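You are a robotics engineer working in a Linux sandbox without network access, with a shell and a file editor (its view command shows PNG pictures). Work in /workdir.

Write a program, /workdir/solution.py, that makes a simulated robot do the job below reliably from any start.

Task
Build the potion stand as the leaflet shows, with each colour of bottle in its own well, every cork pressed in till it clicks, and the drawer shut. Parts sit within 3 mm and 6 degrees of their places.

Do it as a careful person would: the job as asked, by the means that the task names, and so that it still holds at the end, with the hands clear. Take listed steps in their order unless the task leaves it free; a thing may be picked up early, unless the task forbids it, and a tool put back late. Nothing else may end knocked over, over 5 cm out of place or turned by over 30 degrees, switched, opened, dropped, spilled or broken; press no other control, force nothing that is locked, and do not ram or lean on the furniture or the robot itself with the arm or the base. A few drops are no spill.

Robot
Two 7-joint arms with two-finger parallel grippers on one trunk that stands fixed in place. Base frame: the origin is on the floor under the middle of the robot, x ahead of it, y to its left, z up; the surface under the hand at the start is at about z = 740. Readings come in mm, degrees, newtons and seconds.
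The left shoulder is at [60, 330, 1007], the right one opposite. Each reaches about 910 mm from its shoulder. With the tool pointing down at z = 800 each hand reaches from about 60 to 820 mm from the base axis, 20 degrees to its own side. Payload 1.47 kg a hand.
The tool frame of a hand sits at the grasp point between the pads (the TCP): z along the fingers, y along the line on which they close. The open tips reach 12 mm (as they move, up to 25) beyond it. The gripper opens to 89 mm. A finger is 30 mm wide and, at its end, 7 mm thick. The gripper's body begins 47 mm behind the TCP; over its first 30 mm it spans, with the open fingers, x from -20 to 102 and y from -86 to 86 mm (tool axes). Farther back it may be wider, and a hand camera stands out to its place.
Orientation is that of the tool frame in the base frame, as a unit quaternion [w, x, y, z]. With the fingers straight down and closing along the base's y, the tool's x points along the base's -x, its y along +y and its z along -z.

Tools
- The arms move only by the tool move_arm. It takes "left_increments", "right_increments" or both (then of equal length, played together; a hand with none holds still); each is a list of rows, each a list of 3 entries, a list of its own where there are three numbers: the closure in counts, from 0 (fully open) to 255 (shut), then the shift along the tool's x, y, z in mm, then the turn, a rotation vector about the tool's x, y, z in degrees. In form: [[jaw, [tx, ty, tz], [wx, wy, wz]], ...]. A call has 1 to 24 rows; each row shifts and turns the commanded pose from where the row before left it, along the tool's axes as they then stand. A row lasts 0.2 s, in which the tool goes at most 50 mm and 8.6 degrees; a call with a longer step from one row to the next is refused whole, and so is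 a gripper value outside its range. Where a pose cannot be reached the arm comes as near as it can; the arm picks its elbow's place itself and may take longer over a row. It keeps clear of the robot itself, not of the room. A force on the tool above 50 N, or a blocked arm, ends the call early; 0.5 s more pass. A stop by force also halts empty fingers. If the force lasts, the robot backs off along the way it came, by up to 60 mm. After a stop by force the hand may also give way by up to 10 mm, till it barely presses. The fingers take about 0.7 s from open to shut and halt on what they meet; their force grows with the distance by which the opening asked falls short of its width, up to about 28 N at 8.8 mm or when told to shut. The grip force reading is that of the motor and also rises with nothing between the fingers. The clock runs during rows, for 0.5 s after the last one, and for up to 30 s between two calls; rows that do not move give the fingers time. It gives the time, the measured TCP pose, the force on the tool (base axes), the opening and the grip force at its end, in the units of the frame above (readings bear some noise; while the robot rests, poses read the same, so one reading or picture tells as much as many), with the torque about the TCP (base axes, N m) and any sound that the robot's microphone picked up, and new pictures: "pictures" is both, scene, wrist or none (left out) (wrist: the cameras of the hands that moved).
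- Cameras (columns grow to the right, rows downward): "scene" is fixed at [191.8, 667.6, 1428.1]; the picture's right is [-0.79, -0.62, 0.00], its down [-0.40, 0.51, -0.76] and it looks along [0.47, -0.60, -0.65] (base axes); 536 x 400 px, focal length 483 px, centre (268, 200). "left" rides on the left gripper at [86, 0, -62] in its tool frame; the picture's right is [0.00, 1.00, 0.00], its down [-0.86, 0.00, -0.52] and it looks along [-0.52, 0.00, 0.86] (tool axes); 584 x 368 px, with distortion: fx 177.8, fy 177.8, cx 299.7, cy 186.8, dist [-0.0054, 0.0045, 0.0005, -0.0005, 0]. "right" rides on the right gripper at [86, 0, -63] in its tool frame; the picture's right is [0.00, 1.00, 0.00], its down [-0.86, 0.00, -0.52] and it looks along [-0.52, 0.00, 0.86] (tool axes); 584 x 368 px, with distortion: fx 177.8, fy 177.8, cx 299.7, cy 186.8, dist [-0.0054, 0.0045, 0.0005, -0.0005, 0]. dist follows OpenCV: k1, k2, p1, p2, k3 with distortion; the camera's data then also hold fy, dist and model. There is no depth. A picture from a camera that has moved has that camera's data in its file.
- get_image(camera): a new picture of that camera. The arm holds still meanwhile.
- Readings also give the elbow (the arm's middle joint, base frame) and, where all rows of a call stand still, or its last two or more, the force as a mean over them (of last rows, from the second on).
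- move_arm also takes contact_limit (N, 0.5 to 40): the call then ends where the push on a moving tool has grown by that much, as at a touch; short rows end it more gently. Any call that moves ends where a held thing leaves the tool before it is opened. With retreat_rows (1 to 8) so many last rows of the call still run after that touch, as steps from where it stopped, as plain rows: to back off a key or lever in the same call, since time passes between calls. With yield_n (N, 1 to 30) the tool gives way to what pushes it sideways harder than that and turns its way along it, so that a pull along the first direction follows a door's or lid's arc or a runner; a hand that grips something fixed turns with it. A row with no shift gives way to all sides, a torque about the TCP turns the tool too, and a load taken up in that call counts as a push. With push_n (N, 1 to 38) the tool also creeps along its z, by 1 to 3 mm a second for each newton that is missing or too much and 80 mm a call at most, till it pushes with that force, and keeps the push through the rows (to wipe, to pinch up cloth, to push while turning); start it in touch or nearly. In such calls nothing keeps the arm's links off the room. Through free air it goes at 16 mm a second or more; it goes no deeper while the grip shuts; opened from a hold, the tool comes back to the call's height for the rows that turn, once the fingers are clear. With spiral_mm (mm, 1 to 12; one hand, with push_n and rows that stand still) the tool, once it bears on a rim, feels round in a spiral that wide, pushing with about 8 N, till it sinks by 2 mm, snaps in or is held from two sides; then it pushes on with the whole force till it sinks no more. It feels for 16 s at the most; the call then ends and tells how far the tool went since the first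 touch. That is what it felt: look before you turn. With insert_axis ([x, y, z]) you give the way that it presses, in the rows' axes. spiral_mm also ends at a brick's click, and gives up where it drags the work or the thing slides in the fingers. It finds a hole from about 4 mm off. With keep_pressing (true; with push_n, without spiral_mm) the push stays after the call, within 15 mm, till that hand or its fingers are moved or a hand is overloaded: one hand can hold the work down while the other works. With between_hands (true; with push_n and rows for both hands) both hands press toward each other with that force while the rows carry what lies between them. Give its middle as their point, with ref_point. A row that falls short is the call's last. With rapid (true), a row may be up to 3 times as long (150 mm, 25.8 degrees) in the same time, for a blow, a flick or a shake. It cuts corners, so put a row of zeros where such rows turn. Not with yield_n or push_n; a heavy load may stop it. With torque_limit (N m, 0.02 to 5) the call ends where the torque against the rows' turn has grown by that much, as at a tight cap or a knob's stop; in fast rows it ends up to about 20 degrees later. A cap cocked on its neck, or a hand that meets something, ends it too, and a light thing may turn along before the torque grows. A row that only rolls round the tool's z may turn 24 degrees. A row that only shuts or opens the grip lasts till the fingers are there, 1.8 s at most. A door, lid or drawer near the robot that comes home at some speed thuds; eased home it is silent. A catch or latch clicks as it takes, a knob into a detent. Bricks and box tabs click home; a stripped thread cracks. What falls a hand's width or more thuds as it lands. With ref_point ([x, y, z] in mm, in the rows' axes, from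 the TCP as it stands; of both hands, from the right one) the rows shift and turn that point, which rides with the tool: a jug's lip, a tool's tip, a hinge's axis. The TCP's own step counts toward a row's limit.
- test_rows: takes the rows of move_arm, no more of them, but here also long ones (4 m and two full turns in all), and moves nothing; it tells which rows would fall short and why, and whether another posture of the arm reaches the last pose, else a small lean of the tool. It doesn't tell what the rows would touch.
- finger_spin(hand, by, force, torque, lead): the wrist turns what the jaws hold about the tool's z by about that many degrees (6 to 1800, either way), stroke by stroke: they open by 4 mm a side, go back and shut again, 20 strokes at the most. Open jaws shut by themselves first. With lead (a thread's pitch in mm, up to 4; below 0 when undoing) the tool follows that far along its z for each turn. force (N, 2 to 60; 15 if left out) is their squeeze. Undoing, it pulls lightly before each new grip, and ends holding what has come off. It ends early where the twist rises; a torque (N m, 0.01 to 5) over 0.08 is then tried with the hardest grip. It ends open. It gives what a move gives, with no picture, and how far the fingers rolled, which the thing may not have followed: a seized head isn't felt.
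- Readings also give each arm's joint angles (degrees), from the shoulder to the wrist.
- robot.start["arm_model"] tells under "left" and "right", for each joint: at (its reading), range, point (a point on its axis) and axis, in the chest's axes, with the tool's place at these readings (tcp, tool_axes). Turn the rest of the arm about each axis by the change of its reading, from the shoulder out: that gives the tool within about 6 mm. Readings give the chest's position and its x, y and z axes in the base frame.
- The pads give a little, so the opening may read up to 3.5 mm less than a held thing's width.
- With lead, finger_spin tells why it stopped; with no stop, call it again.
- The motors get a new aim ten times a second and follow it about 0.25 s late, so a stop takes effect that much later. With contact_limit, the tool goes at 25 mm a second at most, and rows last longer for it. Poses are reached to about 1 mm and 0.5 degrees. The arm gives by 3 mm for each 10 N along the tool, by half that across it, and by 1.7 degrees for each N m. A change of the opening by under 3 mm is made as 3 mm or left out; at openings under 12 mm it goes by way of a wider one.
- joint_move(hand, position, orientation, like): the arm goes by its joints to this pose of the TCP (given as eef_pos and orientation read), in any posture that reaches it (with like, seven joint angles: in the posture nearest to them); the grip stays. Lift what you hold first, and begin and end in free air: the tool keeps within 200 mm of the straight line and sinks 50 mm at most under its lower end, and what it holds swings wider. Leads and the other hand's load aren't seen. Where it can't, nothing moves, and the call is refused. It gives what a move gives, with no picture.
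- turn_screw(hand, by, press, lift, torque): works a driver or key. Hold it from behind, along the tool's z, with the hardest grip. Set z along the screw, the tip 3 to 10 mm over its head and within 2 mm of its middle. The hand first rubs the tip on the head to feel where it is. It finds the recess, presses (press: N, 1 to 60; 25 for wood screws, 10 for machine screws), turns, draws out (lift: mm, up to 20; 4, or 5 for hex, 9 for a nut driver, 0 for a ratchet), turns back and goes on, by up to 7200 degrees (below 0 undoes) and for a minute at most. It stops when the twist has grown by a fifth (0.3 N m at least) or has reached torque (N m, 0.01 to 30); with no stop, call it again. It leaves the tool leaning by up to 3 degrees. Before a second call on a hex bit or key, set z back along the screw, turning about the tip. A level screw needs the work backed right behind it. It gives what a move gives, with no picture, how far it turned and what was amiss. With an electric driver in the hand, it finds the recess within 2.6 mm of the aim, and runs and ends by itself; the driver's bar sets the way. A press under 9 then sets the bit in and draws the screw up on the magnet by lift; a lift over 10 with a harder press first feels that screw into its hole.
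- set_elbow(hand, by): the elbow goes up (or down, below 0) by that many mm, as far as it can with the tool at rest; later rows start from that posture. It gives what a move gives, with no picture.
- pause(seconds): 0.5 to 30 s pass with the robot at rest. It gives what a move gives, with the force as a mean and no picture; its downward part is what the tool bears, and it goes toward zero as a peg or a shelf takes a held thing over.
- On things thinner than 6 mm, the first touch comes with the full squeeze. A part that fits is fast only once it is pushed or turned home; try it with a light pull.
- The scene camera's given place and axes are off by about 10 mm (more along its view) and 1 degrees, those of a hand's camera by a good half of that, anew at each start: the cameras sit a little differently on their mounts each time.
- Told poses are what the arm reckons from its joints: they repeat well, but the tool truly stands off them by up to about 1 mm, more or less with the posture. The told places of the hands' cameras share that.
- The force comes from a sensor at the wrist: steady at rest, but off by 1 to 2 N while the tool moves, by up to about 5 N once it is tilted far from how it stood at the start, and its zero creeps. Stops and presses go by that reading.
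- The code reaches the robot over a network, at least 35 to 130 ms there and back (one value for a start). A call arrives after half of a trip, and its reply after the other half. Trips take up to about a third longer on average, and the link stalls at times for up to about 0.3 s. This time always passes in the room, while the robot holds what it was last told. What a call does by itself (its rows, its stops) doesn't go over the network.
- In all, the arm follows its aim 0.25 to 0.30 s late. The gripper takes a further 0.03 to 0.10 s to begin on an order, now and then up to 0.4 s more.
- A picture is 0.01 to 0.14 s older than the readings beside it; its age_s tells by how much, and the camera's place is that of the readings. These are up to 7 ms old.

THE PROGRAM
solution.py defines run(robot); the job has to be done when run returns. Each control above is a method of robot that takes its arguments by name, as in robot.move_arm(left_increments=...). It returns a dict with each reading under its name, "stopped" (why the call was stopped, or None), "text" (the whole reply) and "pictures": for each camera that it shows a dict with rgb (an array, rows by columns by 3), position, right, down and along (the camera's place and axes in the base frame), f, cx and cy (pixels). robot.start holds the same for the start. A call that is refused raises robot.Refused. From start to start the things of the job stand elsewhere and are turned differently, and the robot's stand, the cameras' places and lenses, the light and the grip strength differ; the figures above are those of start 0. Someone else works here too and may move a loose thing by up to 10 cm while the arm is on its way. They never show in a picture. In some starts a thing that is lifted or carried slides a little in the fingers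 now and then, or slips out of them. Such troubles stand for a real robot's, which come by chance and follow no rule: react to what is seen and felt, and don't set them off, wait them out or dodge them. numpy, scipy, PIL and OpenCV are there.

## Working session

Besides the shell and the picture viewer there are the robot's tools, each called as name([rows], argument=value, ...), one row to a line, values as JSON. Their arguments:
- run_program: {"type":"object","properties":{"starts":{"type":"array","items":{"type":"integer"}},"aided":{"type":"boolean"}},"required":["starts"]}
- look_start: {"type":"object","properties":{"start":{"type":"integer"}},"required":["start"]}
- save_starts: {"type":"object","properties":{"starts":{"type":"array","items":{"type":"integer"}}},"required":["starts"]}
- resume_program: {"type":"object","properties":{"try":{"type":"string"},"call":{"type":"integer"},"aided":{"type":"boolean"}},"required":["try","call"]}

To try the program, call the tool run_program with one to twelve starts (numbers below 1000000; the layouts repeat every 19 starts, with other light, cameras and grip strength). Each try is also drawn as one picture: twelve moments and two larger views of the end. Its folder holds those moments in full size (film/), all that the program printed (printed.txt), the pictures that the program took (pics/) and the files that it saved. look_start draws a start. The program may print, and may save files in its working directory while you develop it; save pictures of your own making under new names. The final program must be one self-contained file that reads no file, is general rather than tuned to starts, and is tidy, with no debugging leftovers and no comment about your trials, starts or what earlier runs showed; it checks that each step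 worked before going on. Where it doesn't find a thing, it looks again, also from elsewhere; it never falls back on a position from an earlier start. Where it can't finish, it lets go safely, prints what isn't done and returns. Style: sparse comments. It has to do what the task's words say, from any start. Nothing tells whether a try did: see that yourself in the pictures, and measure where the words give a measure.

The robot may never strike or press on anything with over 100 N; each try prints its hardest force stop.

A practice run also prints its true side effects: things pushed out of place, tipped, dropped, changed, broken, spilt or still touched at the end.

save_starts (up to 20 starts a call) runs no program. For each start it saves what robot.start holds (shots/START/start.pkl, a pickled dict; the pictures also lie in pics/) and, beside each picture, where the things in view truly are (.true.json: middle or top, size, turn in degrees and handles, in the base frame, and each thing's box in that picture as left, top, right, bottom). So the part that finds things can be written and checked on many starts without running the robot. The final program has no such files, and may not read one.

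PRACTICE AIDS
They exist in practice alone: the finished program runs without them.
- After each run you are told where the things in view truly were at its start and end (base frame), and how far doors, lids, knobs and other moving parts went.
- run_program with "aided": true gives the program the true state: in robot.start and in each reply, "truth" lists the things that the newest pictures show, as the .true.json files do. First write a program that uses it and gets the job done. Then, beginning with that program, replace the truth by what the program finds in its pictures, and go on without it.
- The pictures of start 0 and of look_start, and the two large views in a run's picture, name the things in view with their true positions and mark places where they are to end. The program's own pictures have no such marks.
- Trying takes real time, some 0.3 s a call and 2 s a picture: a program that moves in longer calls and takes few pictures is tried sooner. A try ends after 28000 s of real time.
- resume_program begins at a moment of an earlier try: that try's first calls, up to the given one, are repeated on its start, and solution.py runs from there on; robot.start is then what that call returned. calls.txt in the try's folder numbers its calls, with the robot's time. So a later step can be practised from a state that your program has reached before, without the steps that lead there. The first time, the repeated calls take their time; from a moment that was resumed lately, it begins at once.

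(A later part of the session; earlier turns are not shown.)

View /workdir/runs/002_start1/pics/000_scene.png

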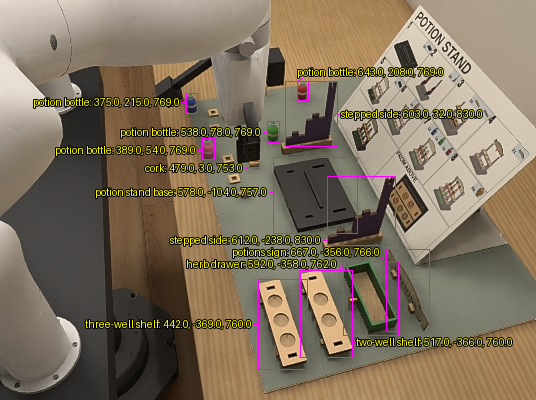

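```bash
cd /workdir; mkdir -p v; cat > mont.py <<'E'
import pickle,numpy as np,cv2,sys
def load(s): return pickle.load(open(f'shots/{s}/start.pkl','rb'))
for k,ss in enumerate([range(0,6),range(6,12),range(12,19)]):
    ims=[]
    for s in ss:
        im=load(s)['pictures']['scene']['rgb'][:,:,::-1].copy()
        im=cv2.resize(im,(670,500),interpolation=cv2.INTER_CUBIC)
        cv2.putText(im,str(s),(5,25),0,1,(0,0,255),2)
        ims.append(im)
    while len(ims)%3: ims.append(np.zeros_like(ims[0]))
    cv2.imwrite(f'v/scene{k}.png',np.vstack([np.hstack(ims[i:i+3]) for i in range(0,len(ims),3)]))
E
python mont.py
python - <<'E'
import json,pickle
for s in range(19):
    d=pickle.load(open(f'shots/{s}/start.pkl','rb'))
    print('==',s,d['left_eef_pos'],d['right_eef_pos'],d['pictures']['scene']['position'],d['chest position'],d['pictures']['left']['f'],d['pictures']['right']['f'],d['pictures']['left']['rgb'].shape)
    seen={}
    for c in ['scene','left','right']:
        for t in json.load(open(f'shots/{s}/pics/000_{c}.true.json'))['things']:
            seen[(t['name'],tuple(t['centre']))]=t
    for k in sorted(seen):
        t=seen[k]; print('  ',t['name'],t['centre'],t['size'],t['yaw'],t['tilt'],{a:b for a,b in t.items() if a not in('name','centre','size','yaw','tilt','box')})
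E
```

```text
== 0 [393.9, 242.5, 1063.5] [448.5, -114.5, 1028.9] [ 191.8  667.6 1428.1] [0.1, -0.0, 1007.0] 177.8 177.8 (368, 584, 3)
   cork [467.0, 356.0, 753.0] [15.0, 15.0, 21.0] -101.0 90 {'foot_top_z': [746.0, 761.0]}
   cork [611.0, 397.0, 747.0] [15.0, 15.0, 21.0] 108.0 90 {'foot_top_z': [737.0, 758.0]}
   cork [700.0, 394.0, 748.0] [15.0, 15.0, 21.0] 38.0 97 {'foot_top_z': [738.0, 759.0]}
   cork [738.0, 208.0, 753.0] [15.0, 15.0, 21.0] 105.0 90 {'foot_top_z': [746.0, 761.0]}
   herb drawer [520.0, -57.0, 762.0] [117.0, 60.0, 32.0] 59.0 0 {'foot_top_z': [746.0, 778.0]}
   potion bottle [428.0, 313.0, 751.0] [24.0, 24.0, 46.0] 98.0 92 {'foot_top_z': [735.0, 768.0]}
   potion bottle [500.0, 190.0, 769.0] [24.0, 24.0, 46.0] 74.0 0 {'foot_top_z': [746.0, 792.0]}
   potion bottle [580.0, 221.0, 769.0] [24.0, 24.0, 46.0] 6.0 0 {'foot_top_z': [746.0, 792.0]}
   potion bottle [639.0, 240.0, 769.0] [24.0, 24.0, 46.0] -83.0 0 {'foot_top_z': [746.0, 792.0]}
   potion bottle [767.0, 275.0, 769.0] [24.0, 24.0, 46.0] -134.0 0 {'foot_top_z': [746.0, 792.0]}
   potion stand base [675.0, 23.0, 757.0] [170.0, 120.0, 22.0] -87.0 0 {'foot_top_z': [746.0, 768.0]}
   potions sign [767.0, -228.0, 766.0] [150.0, 3.0, 39.0] -87.0 0 {'foot_top_z': [746.0, 785.0]}
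   stepped side [698.0, 159.0, 830.0] [100.0, 6.0, 168.0] 3.0 0 {'foot_top_z': [746.0, 913.0]}
   stepped side [711.0, -110.0, 830.0] [100.0, 6.0, 168.0] 3.0 0 {'foot_top_z': [746.0, 913.0]}
   three-well shelf [542.0, -244.0, 760.0] [150.0, 38.0, 10.0] -87.0 0 {'foot_top_z': [755.0, 765.0]}
   two-well shelf [617.0, -240.0, 760.0] [150.0, 38.0, 10.0] -87.0 0 {'foot_top_z': [755.0, 765.0]}
== 1 [440.2, 143.3, 1064.1] [414.9, -204.8, 1032.7] [ 321.5 -745.8 1514.8] [0.1, 0.1, 1007.0] 177.8 177.8 (368, 584, 3)
   cork [354.0, 263.0, 747.0] [15.0, 15.0, 21.0] -66.0 90 {'foot_top_z': [740.0, 755.0]}
   cork [448.0, 163.0, 753.0] [15.0, 15.0, 21.0] 129.0 90 {'foot_top_z': [746.0, 761.0]}
   cork [479.0, 3.0, 753.0] [15.0, 15.0, 21.0] -4.0 90 {'foot_top_z': [746.0, 761.0]}
   cork [501.0, 136.0, 753.0] [15.0, 15.0, 21.0] 77.0 90 {'foot_top_z': [746.0, 761.0]}
   herb drawer [592.0, -358.0, 762.0] [117.0, 60.0, 32.0] -88.0 0 {'foot_top_z': [746.0, 778.0]}
   potion bottle [375.0, 215.0, 769.0] [24.0, 24.0, 46.0] 54.0 0 {'foot_top_z': [746.0, 792.0]}
   potion bottle [389.0, 54.0, 769.0] [24.0, 24.0, 46.0] -112.0 0 {'foot_top_z': [746.0, 792.0]}
   potion bottle [538.0, 78.0, 769.0] [24.0, 24.0, 46.0] -100.0 0 {'foot_top_z': [746.0, 792.0]}
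   potion bottle [550.0, 239.0, 769.0] [24.0, 24.0, 46.0] 75.0 0 {'foot_top_z': [746.0, 792.0]}
   potion bottle [643.0, 208.0, 769.0] [24.0, 24.0, 46.0] 179.0 0 {'foot_top_z': [746.0, 792.0]}
   potion stand base [578.0, -104.0, 757.0] [170.0, 120.0, 22.0] -88.0 0 {'foot_top_z': [746.0, 768.0]}
   potions sign [667.0, -356.0, 766.0] [150.0, 3.0, 39.0] -88.0 0 {'foot_top_z': [746.0, 785.0]}
   stepped side [603.0, 32.0, 830.0] [100.0, 6.0, 168.0] 2.0 0 {'foot_top_z': [746.0, 913.0]}
   stepped side [612.0, -238.0, 830.0] [100.0, 6.0, 168.0] 2.0 0 {'foot_top_z': [746.0, 913.0]}
   three-well shelf [442.0, -369.0, 760.0] [150.0, 38.0, 10.0] -88.0 0 {'foot_top_z': [755.0, 765.0]}
   two-well shelf [517.0, -366.0, 760.0] [150.0, 38.0, 10.0] -88.0 0 {'foot_top_z': [755.0, 765.0]}
== 2 [387.1, 58.9, 1050.4] [398.5, -234.7, 1084.1] [  -4.2  893.8 1632.8] [-0.0, -0.1, 1007.0] 177.8 177.8 (368, 584, 3)
   cork [366.0, 117.0, 753.0] [15.0, 15.0, 21.0] -151.0 90 {'foot_top_z': [746.0, 761.0]}
   cork [413.0, 223.0, 753.0] [15.0, 15.0, 21.0] -11.0 90 {'foot_top_z': [746.0, 761.0]}
   cork [501.0, 169.0, 753.0] [15.0, 15.0, 21.0] 61.0 90 {'foot_top_z': [746.0, 761.0]}
   cork [589.0, 141.0, 753.0] [15.0, 15.0, 21.0] 46.0 90 {'foot_top_z': [746.0, 761.0]}
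   herb drawer [491.0, -375.0, 762.0] [117.0, 60.0, 32.0] -89.0 0 {'foot_top_z': [746.0, 778.0]}
   potion bottle [247.0, 22.0, 751.0] [24.0, 24.0, 46.0] -91.0 92 {'foot_top_z': [735.0, 768.0]}
   potion bottle [283.0, 161.0, 769.0] [24.0, 24.0, 46.0] -64.0 0 {'foot_top_z': [746.0, 792.0]}
   potion bottle [284.0, 220.0, 769.0] [24.0, 24.0, 46.0] -146.0 0 {'foot_top_z': [746.0, 792.0]}
   potion bottle [312.0, 267.0, 763.0] [24.0, 24.0, 46.0] 169.0 0 {'foot_top_z': [740.0, 786.0]}
   potion bottle [397.0, 12.0, 769.0] [24.0, 24.0, 46.0] 151.0 0 {'foot_top_z': [746.0, 792.0]}
   potion stand base [480.0, -121.0, 757.0] [170.0, 120.0, 22.0] -89.0 0 {'foot_top_z': [746.0, 768.0]}
   potions sign [566.0, -374.0, 766.0] [150.0, 3.0, 39.0] -89.0 0 {'foot_top_z': [746.0, 785.0]}
   stepped side [506.0, 15.0, 830.0] [100.0, 6.0, 168.0] 1.0 0 {'foot_top_z': [746.0, 913.0]}
   stepped side [513.0, -255.0, 830.0] [100.0, 6.0, 168.0] 1.0 0 {'foot_top_z': [746.0, 913.0]}
   three-well shelf [341.0, -384.0, 760.0] [150.0, 38.0, 10.0] -89.0 0 {'foot_top_z': [755.0, 765.0]}
   two-well shelf [416.0, -382.0, 760.0] [150.0, 38.0, 10.0] -89.0 0 {'foot_top_z': [755.0, 765.0]}
== 3 [416.9, 201.7, 1087.3] [373.7, -116.7, 1075.8] [  59.  1039.6 1641.3] [0.1, 0.2, 1007.0] 177.8 177.8 (368, 584, 3)
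   cork [338.0, 297.0, 753.0] [15.0, 15.0, 21.0] 16.0 90 {'foot_top_z': [744.0, 762.0]}
   cork [378.0, 317.0, 753.0] [15.0, 15.0, 21.0] 90.0 90 {'foot_top_z': [744.0, 762.0]}
   cork [424.0, 191.0, 753.0] [15.0, 15.0, 21.0] -2.0 90 {'foot_top_z': [744.0, 762.0]}
   cork [595.0, 355.0, 753.0] [15.0, 15.0, 21.0] -42.0 90 {'foot_top_z': [744.0, 762.0]}
   herb drawer [493.0, -229.0, 762.0] [117.0, 60.0, 32.0] -94.0 0 {'foot_top_z': [746.0, 778.0]}
   potion bottle [388.0, 378.0, 769.0] [24.0, 24.0, 46.0] 135.0 0 {'foot_top_z': [746.0, 792.0]}
   potion bottle [454.0, 281.0, 769.0] [24.0, 24.0, 46.0] 134.0 0 {'foot_top_z': [746.0, 792.0]}
   potion bottle [469.0, 424.0, 751.0] [24.0, 24.0, 46.0] -7.0 92 {'foot_top_z': [735.0, 768.0]}
   potion bottle [477.0, 216.0, 769.0] [24.0, 24.0, 46.0] -43.0 0 {'foot_top_z': [746.0, 792.0]}
   potion bottle [597.0, 217.0, 769.0] [24.0, 24.0, 46.0] -163.0 0 {'foot_top_z': [746.0, 792.0]}
   potion stand base [508.0, 25.0, 757.0] [170.0, 120.0, 22.0] -94.0 0 {'foot_top_z': [746.0, 768.0]}
   potions sign [567.0, -235.0, 766.0] [150.0, 3.0, 39.0] -94.0 0 {'foot_top_z': [746.0, 785.0]}
   stepped side [527.0, -112.0, 830.0] [100.0, 6.0, 168.0] -4.0 0 {'foot_top_z': [746.0, 913.0]}
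   stepped side [548.0, 157.0, 830.0] [100.0, 6.0, 168.0] -4.0 0 {'foot_top_z': [746.0, 913.0]}
   three-well shelf [343.0, -223.0, 760.0] [150.0, 38.0, 10.0] -94.0 0 {'foot_top_z': [755.0, 765.0]}
   two-well shelf [418.0, -229.0, 760.0] [150.0, 38.0, 10.0] -94.0 0 {'foot_top_z': [755.0, 765.0]}
== 4 [437.0, 251.1, 1091.7] [446.2, -123.8, 1004.8] [ -65.   987.9 1534.5] [0.3, -0.0, 1007.0] 177.8 177.8 (368, 584, 3)
   cork [438.0, 147.0, 753.0] [15.0, 15.0, 21.0] -66.0 90 {'foot_top_z': [744.0, 762.0]}
   cork [492.0, 236.0, 753.0] [15.0, 15.0, 21.0] -17.0 90 {'foot_top_z': [744.0, 762.0]}
   cork [505.0, 357.0, 753.0] [15.0, 15.0, 21.0] -61.0 90 {'foot_top_z': [744.0, 762.0]}
   cork [700.0, 404.0, 747.0] [15.0, 15.0, 21.0] 59.0 90 {'foot_top_z': [737.0, 758.0]}
   herb drawer [638.0, -232.0, 762.0] [117.0, 60.0, 32.0] -90.0 0 {'foot_top_z': [746.0, 778.0]}
   potion bottle [438.0, 343.0, 769.0] [24.0, 24.0, 46.0] -179.0 0 {'foot_top_z': [746.0, 792.0]}
   potion bottle [449.0, 185.0, 769.0] [24.0, 24.0, 46.0] -175.0 0 {'foot_top_z': [746.0, 792.0]}
   potion bottle [557.0, 145.0, 769.0] [24.0, 24.0, 46.0] 36.0 0 {'foot_top_z': [746.0, 792.0]}
   potion bottle [570.0, 416.0, 751.0] [24.0, 24.0, 46.0] 176.0 92 {'foot_top_z': [735.0, 768.0]}
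   potion bottle [720.0, 216.0, 769.0] [24.0, 24.0, 46.0] -12.0 0 {'foot_top_z': [746.0, 792.0]}
   potion stand base [632.0, 23.0, 757.0] [170.0, 120.0, 22.0] -90.0 0 {'foot_top_z': [746.0, 768.0]}
   potions sign [713.0, -232.0, 766.0] [150.0, 3.0, 39.0] -90.0 0 {'foot_top_z': [746.0, 785.0]}
   stepped side [662.0, 158.0, 830.0] [100.0, 6.0, 168.0] 0.0 0 {'foot_top_z': [746.0, 913.0]}
   stepped side [663.0, -112.0, 830.0] [100.0, 6.0, 168.0] 0.0 0 {'foot_top_z': [746.0, 913.0]}
   three-well shelf [488.0, -237.0, 760.0] [150.0, 38.0, 10.0] -90.0 0 {'foot_top_z': [755.0, 765.0]}
   two-well shelf [563.0, -237.0, 760.0] [150.0, 38.0, 10.0] -90.0 0 {'foot_top_z': [755.0, 765.0]}
== 5 [436.4, 307.5, 1018.4] [378.7, -98.5, 1065.8] [ 250.9  818.1 1427.6] [0.1, -0.0, 1007.1] 177.8 177.8 (368, 584, 3)
   cork [338.0, 257.0, 753.0] [15.0, 15.0, 21.0] 35.0 90 {'foot_top_z': [744.0, 762.0]}
   cork [497.0, 249.0, 753.0] [15.0, 15.0, 21.0] -14.0 90 {'foot_top_z': [744.0, 762.0]}
   cork [578.0, 442.0, 750.0] [15.0, 15.0, 21.0] 69.0 180 {'foot_top_z': [740.0, 761.0]}
   cork [638.0, 390.0, 754.0] [15.0, 15.0, 21.0] -85.0 90 {'foot_top_z': [744.0, 763.0]}
   herb drawer [520.0, -143.0, 762.0] [117.0, 60.0, 32.0] -95.0 0 {'foot_top_z': [746.0, 778.0]}
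   potion bottle [376.0, 427.0, 769.0] [24.0, 24.0, 46.0] -162.0 0 {'foot_top_z': [746.0, 792.0]}
   potion bottle [414.0, 283.0, 769.0] [24.0, 24.0, 46.0] -132.0 0 {'foot_top_z': [746.0, 792.0]}
   potion bottle [453.0, 195.0, 769.0] [24.0, 24.0, 46.0] -25.0 0 {'foot_top_z': [746.0, 792.0]}
   potion bottle [542.0, 335.0, 769.0] [24.0, 24.0, 46.0] 174.0 0 {'foot_top_z': [746.0, 792.0]}
   potion bottle [567.0, 389.0, 769.0] [24.0, 24.0, 46.0] -99.0 0 {'foot_top_z': [746.0, 792.0]}
   potion stand base [529.0, 72.0, 757.0] [170.0, 120.0, 22.0] -91.0 0 {'foot_top_z': [746.0, 768.0]}
   potions sign [603.0, -184.0, 766.0] [150.0, 3.0, 39.0] -91.0 0 {'foot_top_z': [746.0, 785.0]}
   stepped side [556.0, -63.0, 830.0] [100.0, 6.0, 168.0] -1.0 0 {'foot_top_z': [746.0, 913.0]}
   stepped side [561.0, 207.0, 830.0] [100.0, 6.0, 168.0] -1.0 0 {'foot_top_z': [746.0, 913.0]}
   three-well shelf [378.0, -185.0, 760.0] [150.0, 38.0, 10.0] -91.0 0 {'foot_top_z': [755.0, 765.0]}
   two-well shelf [453.0, -186.0, 760.0] [150.0, 38.0, 10.0] -91.0 0 {'foot_top_z': [755.0, 765.0]}
== 6 [440.7, 140.6, 1055.3] [555.3, -289.7, 996.1] [  35.8  900.2 1602.9] [0.0, -0.1, 1006.9] 177.8 177.8 (368, 584, 3)
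   cork [398.0, 295.0, 747.0] [15.0, 15.0, 21.0] -160.0 90 {'foot_top_z': [737.0, 758.0]}
   cork [432.0, 50.0, 753.0] [15.0, 15.0, 21.0] 15.0 90 {'foot_top_z': [746.0, 761.0]}
   cork [541.0, 58.0, 753.0] [15.0, 15.0, 21.0] -156.0 90 {'foot_top_z': [746.0, 761.0]}
   cork [608.0, 274.0, 753.0] [15.0, 15.0, 21.0] -37.0 90 {'foot_top_z': [746.0, 761.0]}
   herb drawer [433.0, -61.0, 762.0] [117.0, 60.0, 32.0] 127.0 0 {'foot_top_z': [746.0, 778.0]}
   potion bottle [546.0, 186.0, 769.0] [24.0, 24.0, 46.0] 16.0 0 {'foot_top_z': [746.0, 792.0]}
   potion bottle [563.0, 325.0, 752.0] [24.0, 24.0, 46.0] 1.0 90 {'foot_top_z': [738.0, 766.0]}
   potion bottle [675.0, 284.0, 769.0] [24.0, 24.0, 46.0] 76.0 0 {'foot_top_z': [746.0, 792.0]}
   potion bottle [691.0, 108.0, 769.0] [24.0, 24.0, 46.0] 143.0 0 {'foot_top_z': [746.0, 792.0]}
   potion bottle [745.0, 179.0, 769.0] [24.0, 24.0, 46.0] 17.0 0 {'foot_top_z': [746.0, 792.0]}
   potion stand base [611.0, -65.0, 757.0] [170.0, 120.0, 22.0] -91.0 0 {'foot_top_z': [746.0, 768.0]}
   potions sign [687.0, -321.0, 766.0] [150.0, 3.0, 39.0] -91.0 0 {'foot_top_z': [746.0, 785.0]}
   stepped side [639.0, -200.0, 830.0] [100.0, 6.0, 168.0] -1.0 0 {'foot_top_z': [746.0, 913.0]}
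   stepped side [643.0, 70.0, 830.0] [100.0, 6.0, 168.0] -1.0 0 {'foot_top_z': [746.0, 913.0]}
   three-well shelf [462.0, -323.0, 760.0] [150.0, 38.0, 10.0] -91.0 0 {'foot_top_z': [755.0, 765.0]}
   two-well shelf [537.0, -324.0, 760.0] [150.0, 38.0, 10.0] -91.0 0 {'foot_top_z': [755.0, 765.0]}
== 7 [376.2, 108.9, 1068.1] [404.4, -225.2, 1087.4] [ 330.   544.4 1612.4] [-0.1, -0.0, 1007.0] 177.8 177.8 (368, 584, 3)
   cork [433.0, 231.0, 747.0] [15.0, 15.0, 21.0] 154.0 90 {'foot_top_z': [740.0, 755.0]}
   cork [606.0, 79.0, 753.0] [15.0, 15.0, 21.0] -146.0 90 {'foot_top_z': [746.0, 761.0]}
   cork [742.0, 141.0, 753.0] [15.0, 15.0, 21.0] -2.0 90 {'foot_top_z': [746.0, 761.0]}
   cork [753.0, 43.0, 753.0] [15.0, 15.0, 21.0] -28.0 90 {'foot_top_z': [746.0, 761.0]}
   herb drawer [662.0, -312.0, 762.0] [117.0, 60.0, 32.0] -91.0 0 {'foot_top_z': [746.0, 778.0]}
   potion bottle [519.0, 332.0, 751.0] [24.0, 24.0, 46.0] -4.0 92 {'foot_top_z': [735.0, 768.0]}
   potion bottle [526.0, 128.0, 769.0] [24.0, 24.0, 46.0] -114.0 0 {'foot_top_z': [746.0, 792.0]}
   potion bottle [622.0, 156.0, 769.0] [24.0, 24.0, 46.0] 142.0 0 {'foot_top_z': [746.0, 792.0]}
   potion bottle [734.0, 278.0, 769.0] [24.0, 24.0, 46.0] -57.0 0 {'foot_top_z': [746.0, 792.0]}
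   potion bottle [793.0, 270.0, 769.0] [24.0, 24.0, 46.0] -11.0 0 {'foot_top_z': [746.0, 792.0]}
   potion stand base [664.0, -57.0, 757.0] [170.0, 120.0, 22.0] -91.0 0 {'foot_top_z': [746.0, 768.0]}
   potions sign [737.0, -314.0, 766.0] [150.0, 3.0, 39.0] -91.0 0 {'foot_top_z': [746.0, 785.0]}
   stepped side [690.0, -193.0, 830.0] [100.0, 6.0, 168.0] -1.0 0 {'foot_top_z': [746.0, 913.0]}
   stepped side [697.0, 77.0, 830.0] [100.0, 6.0, 168.0] -1.0 0 {'foot_top_z': [746.0, 913.0]}
   three-well shelf [512.0, -313.0, 760.0] [150.0, 38.0, 10.0] -91.0 0 {'foot_top_z': [755.0, 765.0]}
   two-well shelf [587.0, -315.0, 760.0] [150.0, 38.0, 10.0] -91.0 0 {'foot_top_z': [755.0, 765.0]}
== 8 [433.4, 162.1, 1060.5] [435.6, -157.1, 1067.4] [  39.  -777.2 1357.5] [0.1, 0.0, 1006.9] 177.8 177.8 (368, 584, 3)
   cork [372.0, 48.0, 753.0] [15.0, 15.0, 21.0] -95.0 90 {'foot_top_z': [746.0, 761.0]}
   cork [406.0, 226.0, 753.0] [15.0, 15.0, 21.0] 163.0 90 {'foot_top_z': [746.0, 761.0]}
   cork [485.0, 274.0, 753.0] [15.0, 15.0, 21.0] -89.0 90 {'foot_top_z': [746.0, 761.0]}
   cork [528.0, 260.0, 753.0] [15.0, 15.0, 21.0] -41.0 90 {'foot_top_z': [746.0, 761.0]}
   herb drawer [308.0, -152.0, 762.0] [117.0, 60.0, 32.0] 84.0 0 {'foot_top_z': [746.0, 778.0]}
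   potion bottle [242.0, 137.0, 769.0] [24.0, 24.0, 46.0] 68.0 0 {'foot_top_z': [746.0, 792.0]}
   potion bottle [254.0, 324.0, 751.0] [24.0, 24.0, 46.0] -180.0 92 {'foot_top_z': [735.0, 768.0]}
   potion bottle [291.0, 129.0, 769.0] [24.0, 24.0, 46.0] 177.0 0 {'foot_top_z': [746.0, 792.0]}
   potion bottle [354.0, 312.0, 763.0] [24.0, 24.0, 46.0] 180.0 0 {'foot_top_z': [740.0, 786.0]}
   potion bottle [477.0, 197.0, 769.0] [24.0, 24.0, 46.0] 114.0 0 {'foot_top_z': [746.0, 792.0]}
   potion stand base [440.0, -63.0, 757.0] [170.0, 120.0, 22.0] -89.0 0 {'foot_top_z': [746.0, 768.0]}
   potions sign [524.0, -317.0, 766.0] [150.0, 3.0, 39.0] -89.0 0 {'foot_top_z': [746.0, 785.0]}
   stepped side [468.0, 72.0, 830.0] [100.0, 6.0, 168.0] 1.0 0 {'foot_top_z': [746.0, 913.0]}
   stepped side [472.0, -198.0, 830.0] [100.0, 6.0, 168.0] 1.0 0 {'foot_top_z': [746.0, 913.0]}
   three-well shelf [299.0, -325.0, 760.0] [150.0, 38.0, 10.0] -89.0 0 {'foot_top_z': [755.0, 765.0]}
   two-well shelf [374.0, -324.0, 760.0] [150.0, 38.0, 10.0] -89.0 0 {'foot_top_z': [755.0, 765.0]}
== 9 [463.5, 282.1, 989.8] [596.2, -242.5, 994.9] [ 159.9 -463.5 1618.2] [-0.0, -0.0, 1007.0] 177.8 177.8 (368, 584, 3)
   cork [336.0, 186.0, 753.0] [15.0, 15.0, 21.0] 159.0 90 {'foot_top_z': [746.0, 761.0]}
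< truncated lines 156-170 >
... two-well shelf [426.0, -278.0, 760.0] [150.0, 38.0, 10.0] -90.0 0 {'foot_top_z': [755.0, 765.0]}
== 10 [385.1, 256.2, 1066.2] [376.4, -107.9, 1066.0] [ 122.6 -282.1 2084.2] [-0.0, -0.0, 1007.2] 177.8 177.8 (368, 584, 3)
   cork [351.0, 295.0, 753.0] [15.0, 15.0, 21.0] -83.0 90 {'foot_top_z': [744.0, 762.0]}
   cork [444.0, 176.0, 753.0] [15.0, 15.0, 21.0] 26.0 90 {'foot_top_z': [744.0, 762.0]}
   cork [539.0, 373.0, 753.0] [15.0, 15.0, 21.0] -73.0 90 {'foot_top_z': [744.0, 762.0]}
   cork [608.0, 314.0, 753.0] [15.0, 15.0, 21.0] -48.0 90 {'foot_top_z': [744.0, 762.0]}
   herb drawer [566.0, -225.0, 762.0] [117.0, 60.0, 32.0] -89.0 0 {'foot_top_z': [746.0, 778.0]}
   potion bottle [317.0, 255.0, 751.0] [24.0, 24.0, 46.0] 92.0 92 {'foot_top_z': [735.0, 768.0]}
   potion bottle [573.0, 206.0, 769.0] [24.0, 24.0, 46.0] -154.0 0 {'foot_top_z': [746.0, 792.0]}
   potion bottle [587.0, 372.0, 769.0] [24.0, 24.0, 46.0] -11.0 0 {'foot_top_z': [746.0, 792.0]}
   potion bottle [645.0, 271.0, 769.0] [24.0, 24.0, 46.0] 101.0 0 {'foot_top_z': [746.0, 792.0]}
   potion bottle [677.0, 312.0, 769.0] [24.0, 24.0, 46.0] 167.0 0 {'foot_top_z': [746.0, 792.0]}
   potion stand base [556.0, 30.0, 757.0] [170.0, 120.0, 22.0] -89.0 0 {'foot_top_z': [746.0, 768.0]}
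   potions sign [641.0, -224.0, 766.0] [150.0, 3.0, 39.0] -89.0 0 {'foot_top_z': [746.0, 785.0]}
   stepped side [583.0, 165.0, 830.0] [100.0, 6.0, 168.0] 1.0 0 {'foot_top_z': [746.0, 913.0]}
   stepped side [588.0, -105.0, 830.0] [100.0, 6.0, 168.0] 1.0 0 {'foot_top_z': [746.0, 913.0]}
   three-well shelf [416.0, -233.0, 760.0] [150.0, 38.0, 10.0] -89.0 0 {'foot_top_z': [755.0, 765.0]}
   two-well shelf [491.0, -232.0, 760.0] [150.0, 38.0, 10.0] -89.0 0 {'foot_top_z': [755.0, 765.0]}
== 11 [462.0, 267.3, 1001.9] [377.4, -104.6, 1068.8] [ 196.2 -758.6 1401.3] [0.0, -0.0, 1007.1] 177.8 177.8 (368, 584, 3)
   cork [363.0, 344.0, 753.0] [15.0, 15.0, 21.0] 158.0 90 {'foot_top_z': [746.0, 761.0]}
   cork [431.0, 295.0, 753.0] [15.0, 15.0, 21.0] 36.0 90 {'foot_top_z': [746.0, 761.0]}
   cork [451.0, 192.0, 753.0] [15.0, 15.0, 21.0] -151.0 90 {'foot_top_z': [746.0, 761.0]}
   cork [554.0, 303.0, 753.0] [15.0, 15.0, 21.0] 27.0 90 {'foot_top_z': [746.0, 761.0]}
   herb drawer [658.0, -295.0, 762.0] [117.0, 60.0, 32.0] 163.0 0 {'foot_top_z': [746.0, 778.0]}
   potion bottle [298.0, 392.0, 751.0] [24.0, 24.0, 46.0] -180.0 92 {'foot_top_z': [735.0, 768.0]}
   potion bottle [401.0, 207.0, 769.0] [24.0, 24.0, 46.0] -144.0 0 {'foot_top_z': [746.0, 792.0]}
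   potion bottle [434.0, 380.0, 751.0] [24.0, 24.0, 46.0] 5.0 92 {'foot_top_z': [735.0, 768.0]}
   potion bottle [504.0, 324.0, 769.0] [24.0, 24.0, 46.0] 167.0 0 {'foot_top_z': [746.0, 792.0]}
   potion bottle [522.0, 262.0, 769.0] [24.0, 24.0, 46.0] -119.0 0 {'foot_top_z': [746.0, 792.0]}
   potion stand base [490.0, -7.0, 757.0] [170.0, 120.0, 22.0] -90.0 0 {'foot_top_z': [746.0, 768.0]}
   potions sign [570.0, -262.0, 766.0] [150.0, 3.0, 39.0] -90.0 0 {'foot_top_z': [746.0, 785.0]}
   stepped side [520.0, -142.0, 830.0] [100.0, 6.0, 168.0] 0.0 0 {'foot_top_z': [746.0, 913.0]}
   stepped side [520.0, 128.0, 830.0] [100.0, 6.0, 168.0] 0.0 0 {'foot_top_z': [746.0, 913.0]}
   three-well shelf [345.0, -267.0, 760.0] [150.0, 38.0, 10.0] -90.0 0 {'foot_top_z': [755.0, 765.0]}
   two-well shelf [420.0, -267.0, 760.0] [150.0, 38.0, 10.0] -90.0 0 {'foot_top_z': [755.0, 765.0]}
== 12 [439.6, 144.1, 1024.5] [411.0, -212.5, 1041.9] [ 130.7 -619.3 1925.4] [-0.3, 0.0, 1007.0] 177.8 177.8 (368, 584, 3)
   cork [428.0, 133.0, 753.0] [15.0, 15.0, 21.0] -74.0 90 {'foot_top_z': [744.0, 762.0]}
   cork [464.0, 258.0, 753.0] [15.0, 15.0, 21.0] -35.0 90 {'foot_top_z': [743.0, 764.0]}
   cork [503.0, 264.0, 753.0] [15.0, 15.0, 21.0] -11.0 90 {'foot_top_z': [744.0, 762.0]}
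   cork [545.0, 312.0, 754.0] [15.0, 15.0, 21.0] -83.0 90 {'foot_top_z': [745.0, 762.0]}
   herb drawer [639.0, -268.0, 762.0] [117.0, 60.0, 32.0] -88.0 0 {'foot_top_z': [746.0, 778.0]}
   potion bottle [380.0, 316.0, 752.0] [24.0, 24.0, 46.0] 87.0 90 {'foot_top_z': [738.0, 766.0]}
   potion bottle [485.0, 184.0, 769.0] [24.0, 24.0, 46.0] -69.0 0 {'foot_top_z': [746.0, 792.0]}
   potion bottle [495.0, 329.0, 769.0] [24.0, 24.0, 46.0] -176.0 0 {'foot_top_z': [746.0, 792.0]}
   potion bottle [545.0, 151.0, 769.0] [24.0, 24.0, 46.0] 117.0 0 {'foot_top_z': [746.0, 792.0]}
   potion bottle [767.0, 254.0, 769.0] [24.0, 24.0, 46.0] 0.0 0 {'foot_top_z': [746.0, 792.0]}
   potion stand base [625.0, -13.0, 757.0] [170.0, 120.0, 22.0] -88.0 0 {'foot_top_z': [746.0, 768.0]}
   potions sign [714.0, -265.0, 766.0] [150.0, 3.0, 39.0] -88.0 0 {'foot_top_z': [746.0, 785.0]}
   stepped side [651.0, 123.0, 830.0] [100.0, 6.0, 168.0] 2.0 0 {'foot_top_z': [746.0, 913.0]}
   stepped side [660.0, -147.0, 830.0] [100.0, 6.0, 168.0] 2.0 0 {'foot_top_z': [746.0, 913.0]}
   three-well shelf [489.0, -278.0, 760.0] [150.0, 38.0, 10.0] -88.0 0 {'foot_top_z': [755.0, 765.0]}
   two-well shelf [564.0, -275.0, 760.0] [150.0, 38.0, 10.0] -88.0 0 {'foot_top_z': [755.0, 765.0]}
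== 13 [450.0, 242.8, 994.7] [379.2, -98.5, 1087.9] [  52.8  742.7 1372.5] [0.1, 0.2, 1007.1] 177.8 177.8 (368, 584, 3)
   cork [260.0, 149.0, 747.0] [15.0, 15.0, 21.0] -18.0 90 {'foot_top_z': [738.0, 756.0]}
   cork [366.0, 339.0, 753.0] [15.0, 15.0, 21.0] 19.0 90 {'foot_top_z': [746.0, 761.0]}
   cork [580.0, 212.0, 753.0] [15.0, 15.0, 21.0] 14.0 90 {'foot_top_z': [746.0, 761.0]}
   cork [628.0, 370.0, 748.0] [15.0, 15.0, 21.0] 151.0 90 {'foot_top_z': [738.0, 757.0]}
   herb drawer [495.0, -262.0, 762.0] [117.0, 60.0, 32.0] -90.0 0 {'foot_top_z': [746.0, 778.0]}
   potion bottle [265.0, 113.0, 752.0] [24.0, 24.0, 46.0] 91.0 90 {'foot_top_z': [735.0, 768.0]}
   potion bottle [410.0, 205.0, 769.0] [24.0, 24.0, 46.0] 45.0 0 {'foot_top_z': [746.0, 792.0]}
   potion bottle [466.0, 213.0, 769.0] [24.0, 24.0, 46.0] -132.0 0 {'foot_top_z': [746.0, 792.0]}
   potion bottle [491.0, 337.0, 769.0] [24.0, 24.0, 46.0] -17.0 0 {'foot_top_z': [746.0, 792.0]}
   potion bottle [627.0, 258.0, 769.0] [24.0, 24.0, 46.0] -75.0 0 {'foot_top_z': [746.0, 792.0]}
   potion stand base [490.0, -7.0, 757.0] [170.0, 120.0, 22.0] -90.0 0 {'foot_top_z': [746.0, 768.0]}
   potions sign [570.0, -262.0, 766.0] [150.0, 3.0, 39.0] -90.0 0 {'foot_top_z': [746.0, 785.0]}
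   stepped side [520.0, -142.0, 830.0] [100.0, 6.0, 168.0] 0.0 0 {'foot_top_z': [746.0, 913.0]}
   stepped side [520.0, 128.0, 830.0] [100.0, 6.0, 168.0] 0.0 0 {'foot_top_z': [746.0, 913.0]}
   three-well shelf [345.0, -267.0, 760.0] [150.0, 38.0, 10.0] -90.0 0 {'foot_top_z': [755.0, 765.0]}
   two-well shelf [420.0, -267.0, 760.0] [150.0, 38.0, 10.0] -90.0 0 {'foot_top_z': [755.0, 765.0]}
== 14 [379.1, 265.6, 1063.6] [445.2, -125.4, 1049.7] [ 289.6  797.8 1432.6] [0.1, 0.0, 1007.0] 177.8 177.8 (368, 584, 3)
   cork [464.0, 414.0, 753.0] [15.0, 15.0, 21.0] -12.0 90 {'foot_top_z': [746.0, 761.0]}
   cork [556.0, 421.0, 753.0] [15.0, 15.0, 21.0] 10.0 90 {'foot_top_z': [746.0, 761.0]}
   cork [640.0, 247.0, 753.0] [15.0, 15.0, 21.0] 8.0 90 {'foot_top_z': [746.0, 761.0]}
   cork [672.0, 345.0, 753.0] [15.0, 15.0, 21.0] -151.0 90 {'foot_top_z': [746.0, 761.0]}
   herb drawer [774.0, -177.0, 762.0] [117.0, 60.0, 32.0] -14.0 0 {'foot_top_z': [746.0, 778.0]}
   potion bottle [367.0, 356.0, 751.0] [24.0, 24.0, 46.0] -85.0 92 {'foot_top_z': [735.0, 768.0]}
   potion bottle [527.0, 211.0, 769.0] [24.0, 24.0, 46.0] -136.0 0 {'foot_top_z': [746.0, 792.0]}
   potion bottle [604.0, 340.0, 769.0] [24.0, 24.0, 46.0] 59.0 0 {'foot_top_z': [746.0, 792.0]}
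   potion bottle [665.0, 389.0, 769.0] [24.0, 24.0, 46.0] -106.0 0 {'foot_top_z': [746.0, 792.0]}
   potion bottle [691.0, 283.0, 769.0] [24.0, 24.0, 46.0] 78.0 0 {'foot_top_z': [746.0, 792.0]}
   potion stand base [601.0, 87.0, 757.0] [170.0, 120.0, 22.0] -88.0 0 {'foot_top_z': [746.0, 768.0]}
   potions sign [689.0, -165.0, 766.0] [150.0, 3.0, 39.0] -88.0 0 {'foot_top_z': [746.0, 785.0]}
   stepped side [627.0, 223.0, 830.0] [100.0, 6.0, 168.0] 2.0 0 {'foot_top_z': [746.0, 913.0]}
   stepped side [635.0, -47.0, 830.0] [100.0, 6.0, 168.0] 2.0 0 {'foot_top_z': [746.0, 913.0]}
   three-well shelf [464.0, -177.0, 760.0] [150.0, 38.0, 10.0] -88.0 0 {'foot_top_z': [755.0, 765.0]}
   two-well shelf [539.0, -175.0, 760.0] [150.0, 38.0, 10.0] -88.0 0 {'foot_top_z': [755.0, 765.0]}
== 15 [411.3, 212.6, 1068.5] [430.9, -168.5, 1054.1] [ 198.8  872.1 1238.2] [0.1, -0.0, 1007.0] 177.8 177.8 (368, 584, 3)
   cork [317.0, 80.0, 747.0] [15.0, 15.0, 21.0] -135.0 90 {'foot_top_z': [740.0, 755.0]}
   cork [335.0, 197.0, 747.0] [15.0, 15.0, 21.0] 93.0 90 {'foot_top_z': [740.0, 755.0]}
   cork [365.0, 304.0, 753.0] [15.0, 15.0, 21.0] 70.0 90 {'foot_top_z': [744.0, 762.0]}
   cork [477.0, 417.0, 747.0] [15.0, 15.0, 21.0] -21.0 90 {'foot_top_z': [740.0, 755.0]}
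   herb drawer [567.0, -267.0, 762.0] [117.0, 60.0, 32.0] -91.0 0 {'foot_top_z': [746.0, 778.0]}
   potion bottle [410.0, 417.0, 763.0] [24.0, 24.0, 46.0] -80.0 0 {'foot_top_z': [740.0, 786.0]}
   potion bottle [496.0, 189.0, 769.0] [24.0, 24.0, 46.0] 172.0 0 {'foot_top_z': [746.0, 792.0]}
   potion bottle [507.0, 357.0, 769.0] [24.0, 24.0, 46.0] 61.0 0 {'foot_top_z': [746.0, 792.0]}
   potion bottle [516.0, 292.0, 769.0] [24.0, 24.0, 46.0] -15.0 0 {'foot_top_z': [746.0, 792.0]}
   potion bottle [654.0, 229.0, 769.0] [24.0, 24.0, 46.0] 71.0 0 {'foot_top_z': [746.0, 792.0]}
   potion stand base [561.0, 39.0, 757.0] [170.0, 120.0, 22.0] -90.0 0 {'foot_top_z': [746.0, 768.0]}
   potions sign [640.0, -216.0, 766.0] [150.0, 3.0, 39.0] -90.0 0 {'foot_top_z': [746.0, 785.0]}
   stepped side [590.0, -96.0, 830.0] [100.0, 6.0, 168.0] 0.0 0 {'foot_top_z': [746.0, 913.0]}
   stepped side [591.0, 174.0, 830.0] [100.0, 6.0, 168.0] 0.0 0 {'foot_top_z': [746.0, 913.0]}
   three-well shelf [415.0, -221.0, 760.0] [150.0, 38.0, 10.0] -90.0 0 {'foot_top_z': [755.0, 765.0]}
   two-well shelf [490.0, -221.0, 760.0] [150.0, 38.0, 10.0] -90.0 0 {'foot_top_z': [755.0, 765.0]}
== 16 [443.3, 133.0, 1043.4] [456.0, -294.9, 1045.5] [ 104.2 -190.9 1770.5] [-0.1, -0.1, 1007.0] 177.8 177.8 (368, 584, 3)
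   cork [348.0, 118.0, 753.0] [15.0, 15.0, 21.0] 59.0 90 {'foot_top_z': [744.0, 762.0]}
   cork [426.0, 211.0, 753.0] [15.0, 15.0, 21.0] 35.0 90 {'foot_top_z': [743.0, 764.0]}
   cork [439.0, 11.0, 753.0] [15.0, 15.0, 21.0] 88.0 90 {'foot_top_z': [744.0, 762.0]}
   cork [498.0, 134.0, 753.0] [15.0, 15.0, 21.0] 109.0 90 {'foot_top_z': [744.0, 762.0]}
   herb drawer [546.0, -418.0, 762.0] [117.0, 60.0, 32.0] 104.0 0 {'foot_top_z': [746.0, 778.0]}
   potion bottle [309.0, 95.0, 751.0] [24.0, 24.0, 46.0] 90.0 92 {'foot_top_z': [735.0, 768.0]}
   potion bottle [398.0, 280.0, 751.0] [24.0, 24.0, 46.0] 4.0 92 {'foot_top_z': [735.0, 768.0]}
   potion bottle [455.0, 49.0, 769.0] [24.0, 24.0, 46.0] -14.0 0 {'foot_top_z': [746.0, 792.0]}
   potion bottle [490.0, 230.0, 769.0] [24.0, 24.0, 46.0] -69.0 0 {'foot_top_z': [746.0, 792.0]}
   potion bottle [603.0, 150.0, 769.0] [24.0, 24.0, 46.0] 175.0 0 {'foot_top_z': [746.0, 792.0]}
   potion stand base [537.0, -118.0, 757.0] [170.0, 120.0, 22.0] -91.0 0 {'foot_top_z': [746.0, 768.0]}
   potions sign [614.0, -374.0, 766.0] [150.0, 3.0, 39.0] -91.0 0 {'foot_top_z': [746.0, 785.0]}
   stepped side [565.0, -253.0, 830.0] [100.0, 6.0, 168.0] -1.0 0 {'foot_top_z': [746.0, 913.0]}
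   stepped side [569.0, 17.0, 830.0] [100.0, 6.0, 168.0] -1.0 0 {'foot_top_z': [746.0, 913.0]}
   three-well shelf [389.0, -376.0, 760.0] [150.0, 38.0, 10.0] -91.0 0 {'foot_top_z': [755.0, 765.0]}
   two-well shelf [464.0, -377.0, 760.0] [150.0, 38.0, 10.0] -91.0 0 {'foot_top_z': [755.0, 765.0]}
== 17 [405.5, 223.6, 1030.5] [450.7, -107.9, 1048.0] [ 288.9  141.8 1771.6] [0.0, 0.2, 1006.9] 177.8 177.8 (368, 584, 3)
   cork [404.0, 168.0, 753.0] [15.0, 15.0, 21.0] -148.0 90 {'foot_top_z': [746.0, 761.0]}
   cork [498.0, 163.0, 753.0] [15.0, 15.0, 21.0] 100.0 90 {'foot_top_z': [746.0, 761.0]}
   cork [654.0, 340.0, 753.0] [15.0, 15.0, 21.0] -135.0 90 {'foot_top_z': [746.0, 761.0]}
   cork [668.0, 280.0, 753.0] [15.0, 15.0, 21.0] 78.0 90 {'foot_top_z': [746.0, 761.0]}
   herb drawer [591.0, -203.0, 762.0] [117.0, 60.0, 32.0] -90.0 0 {'foot_top_z': [746.0, 778.0]}
   potion bottle [350.0, 263.0, 751.0] [24.0, 24.0, 46.0] 90.0 92 {'foot_top_z': [735.0, 768.0]}
   potion bottle [360.0, 396.0, 751.0] [24.0, 24.0, 46.0] 99.0 92 {'foot_top_z': [735.0, 768.0]}
   potion bottle [533.0, 205.0, 769.0] [24.0, 24.0, 46.0] 103.0 0 {'foot_top_z': [746.0, 792.0]}
   potion bottle [555.0, 384.0, 769.0] [24.0, 24.0, 46.0] 32.0 0 {'foot_top_z': [746.0, 792.0]}
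   potion bottle [708.0, 300.0, 769.0] [24.0, 24.0, 46.0] 32.0 0 {'foot_top_z': [746.0, 792.0]}
   potion stand base [588.0, 52.0, 757.0] [170.0, 120.0, 22.0] -90.0 0 {'foot_top_z': [746.0, 768.0]}
   potions sign [666.0, -204.0, 766.0] [150.0, 3.0, 39.0] -90.0 0 {'foot_top_z': [746.0, 785.0]}
   stepped side [617.0, -83.0, 830.0] [100.0, 6.0, 168.0] 0.0 0 {'foot_top_z': [746.0, 913.0]}
   stepped side [619.0, 187.0, 830.0] [100.0, 6.0, 168.0] 0.0 0 {'foot_top_z': [746.0, 913.0]}
   three-well shelf [441.0, -207.0, 760.0] [150.0, 38.0, 10.0] -90.0 0 {'foot_top_z': [755.0, 765.0]}
   two-well shelf [516.0, -207.0, 760.0] [150.0, 38.0, 10.0] -90.0 0 {'foot_top_z': [755.0, 765.0]}
== 18 [434.1, 163.0, 1003.4] [442.4, -261.7, 990.4] [  70.1  619.5 1346. ] [-0.1, -0.1, 1006.9] 177.8 177.8 (368, 584, 3)
   cork [315.0, 174.0, 753.0] [15.0, 15.0, 21.0] 1.0 90 {'foot_top_z': [746.0, 761.0]}
   cork [382.0, 162.0, 753.0] [15.0, 15.0, 21.0] 84.0 90 {'foot_top_z': [746.0, 761.0]}
   cork [509.0, 195.0, 753.0] [15.0, 15.0, 21.0] 46.0 90 {'foot_top_z': [746.0, 761.0]}
   cork [547.0, 110.0, 753.0] [15.0, 15.0, 21.0] 110.0 90 {'foot_top_z': [746.0, 761.0]}
   herb drawer [529.0, -402.0, 762.0] [117.0, 60.0, 32.0] -87.0 0 {'foot_top_z': [746.0, 778.0]}
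   potion bottle [323.0, 244.0, 769.0] [24.0, 24.0, 46.0] -64.0 0 {'foot_top_z': [746.0, 792.0]}
   potion bottle [337.0, 115.0, 769.0] [24.0, 24.0, 46.0] 161.0 0 {'foot_top_z': [746.0, 792.0]}
   potion bottle [410.0, 67.0, 769.0] [24.0, 24.0, 46.0] -168.0 0 {'foot_top_z': [746.0, 792.0]}
   potion bottle [458.0, 188.0, 769.0] [24.0, 24.0, 46.0] -126.0 0 {'foot_top_z': [746.0, 792.0]}
   potion bottle [519.0, 233.0, 769.0] [24.0, 24.0, 46.0] 72.0 0 {'foot_top_z': [746.0, 792.0]}
   potion stand base [509.0, -87.0, 757.0] [170.0, 120.0, 22.0] -88.0 0 {'foot_top_z': [746.0, 768.0]}
   potions sign [599.0, -338.0, 766.0] [150.0, 3.0, 39.0] -88.0 0 {'foot_top_z': [746.0, 785.0]}
   stepped side [534.0, 49.0, 830.0] [100.0, 6.0, 168.0] 2.0 0 {'foot_top_z': [746.0, 913.0]}
   stepped side [545.0, -220.0, 830.0] [100.0, 6.0, 168.0] 2.0 0 {'foot_top_z': [746.0, 913.0]}
   three-well shelf [375.0, -352.0, 760.0] [150.0, 38.0, 10.0] -88.0 0 {'foot_top_z': [755.0, 765.0]}
   two-well shelf [450.0, -349.0, 760.0] [150.0, 38.0, 10.0] -88.0 0 {'foot_top_z': [755.0, 765.0]}
```

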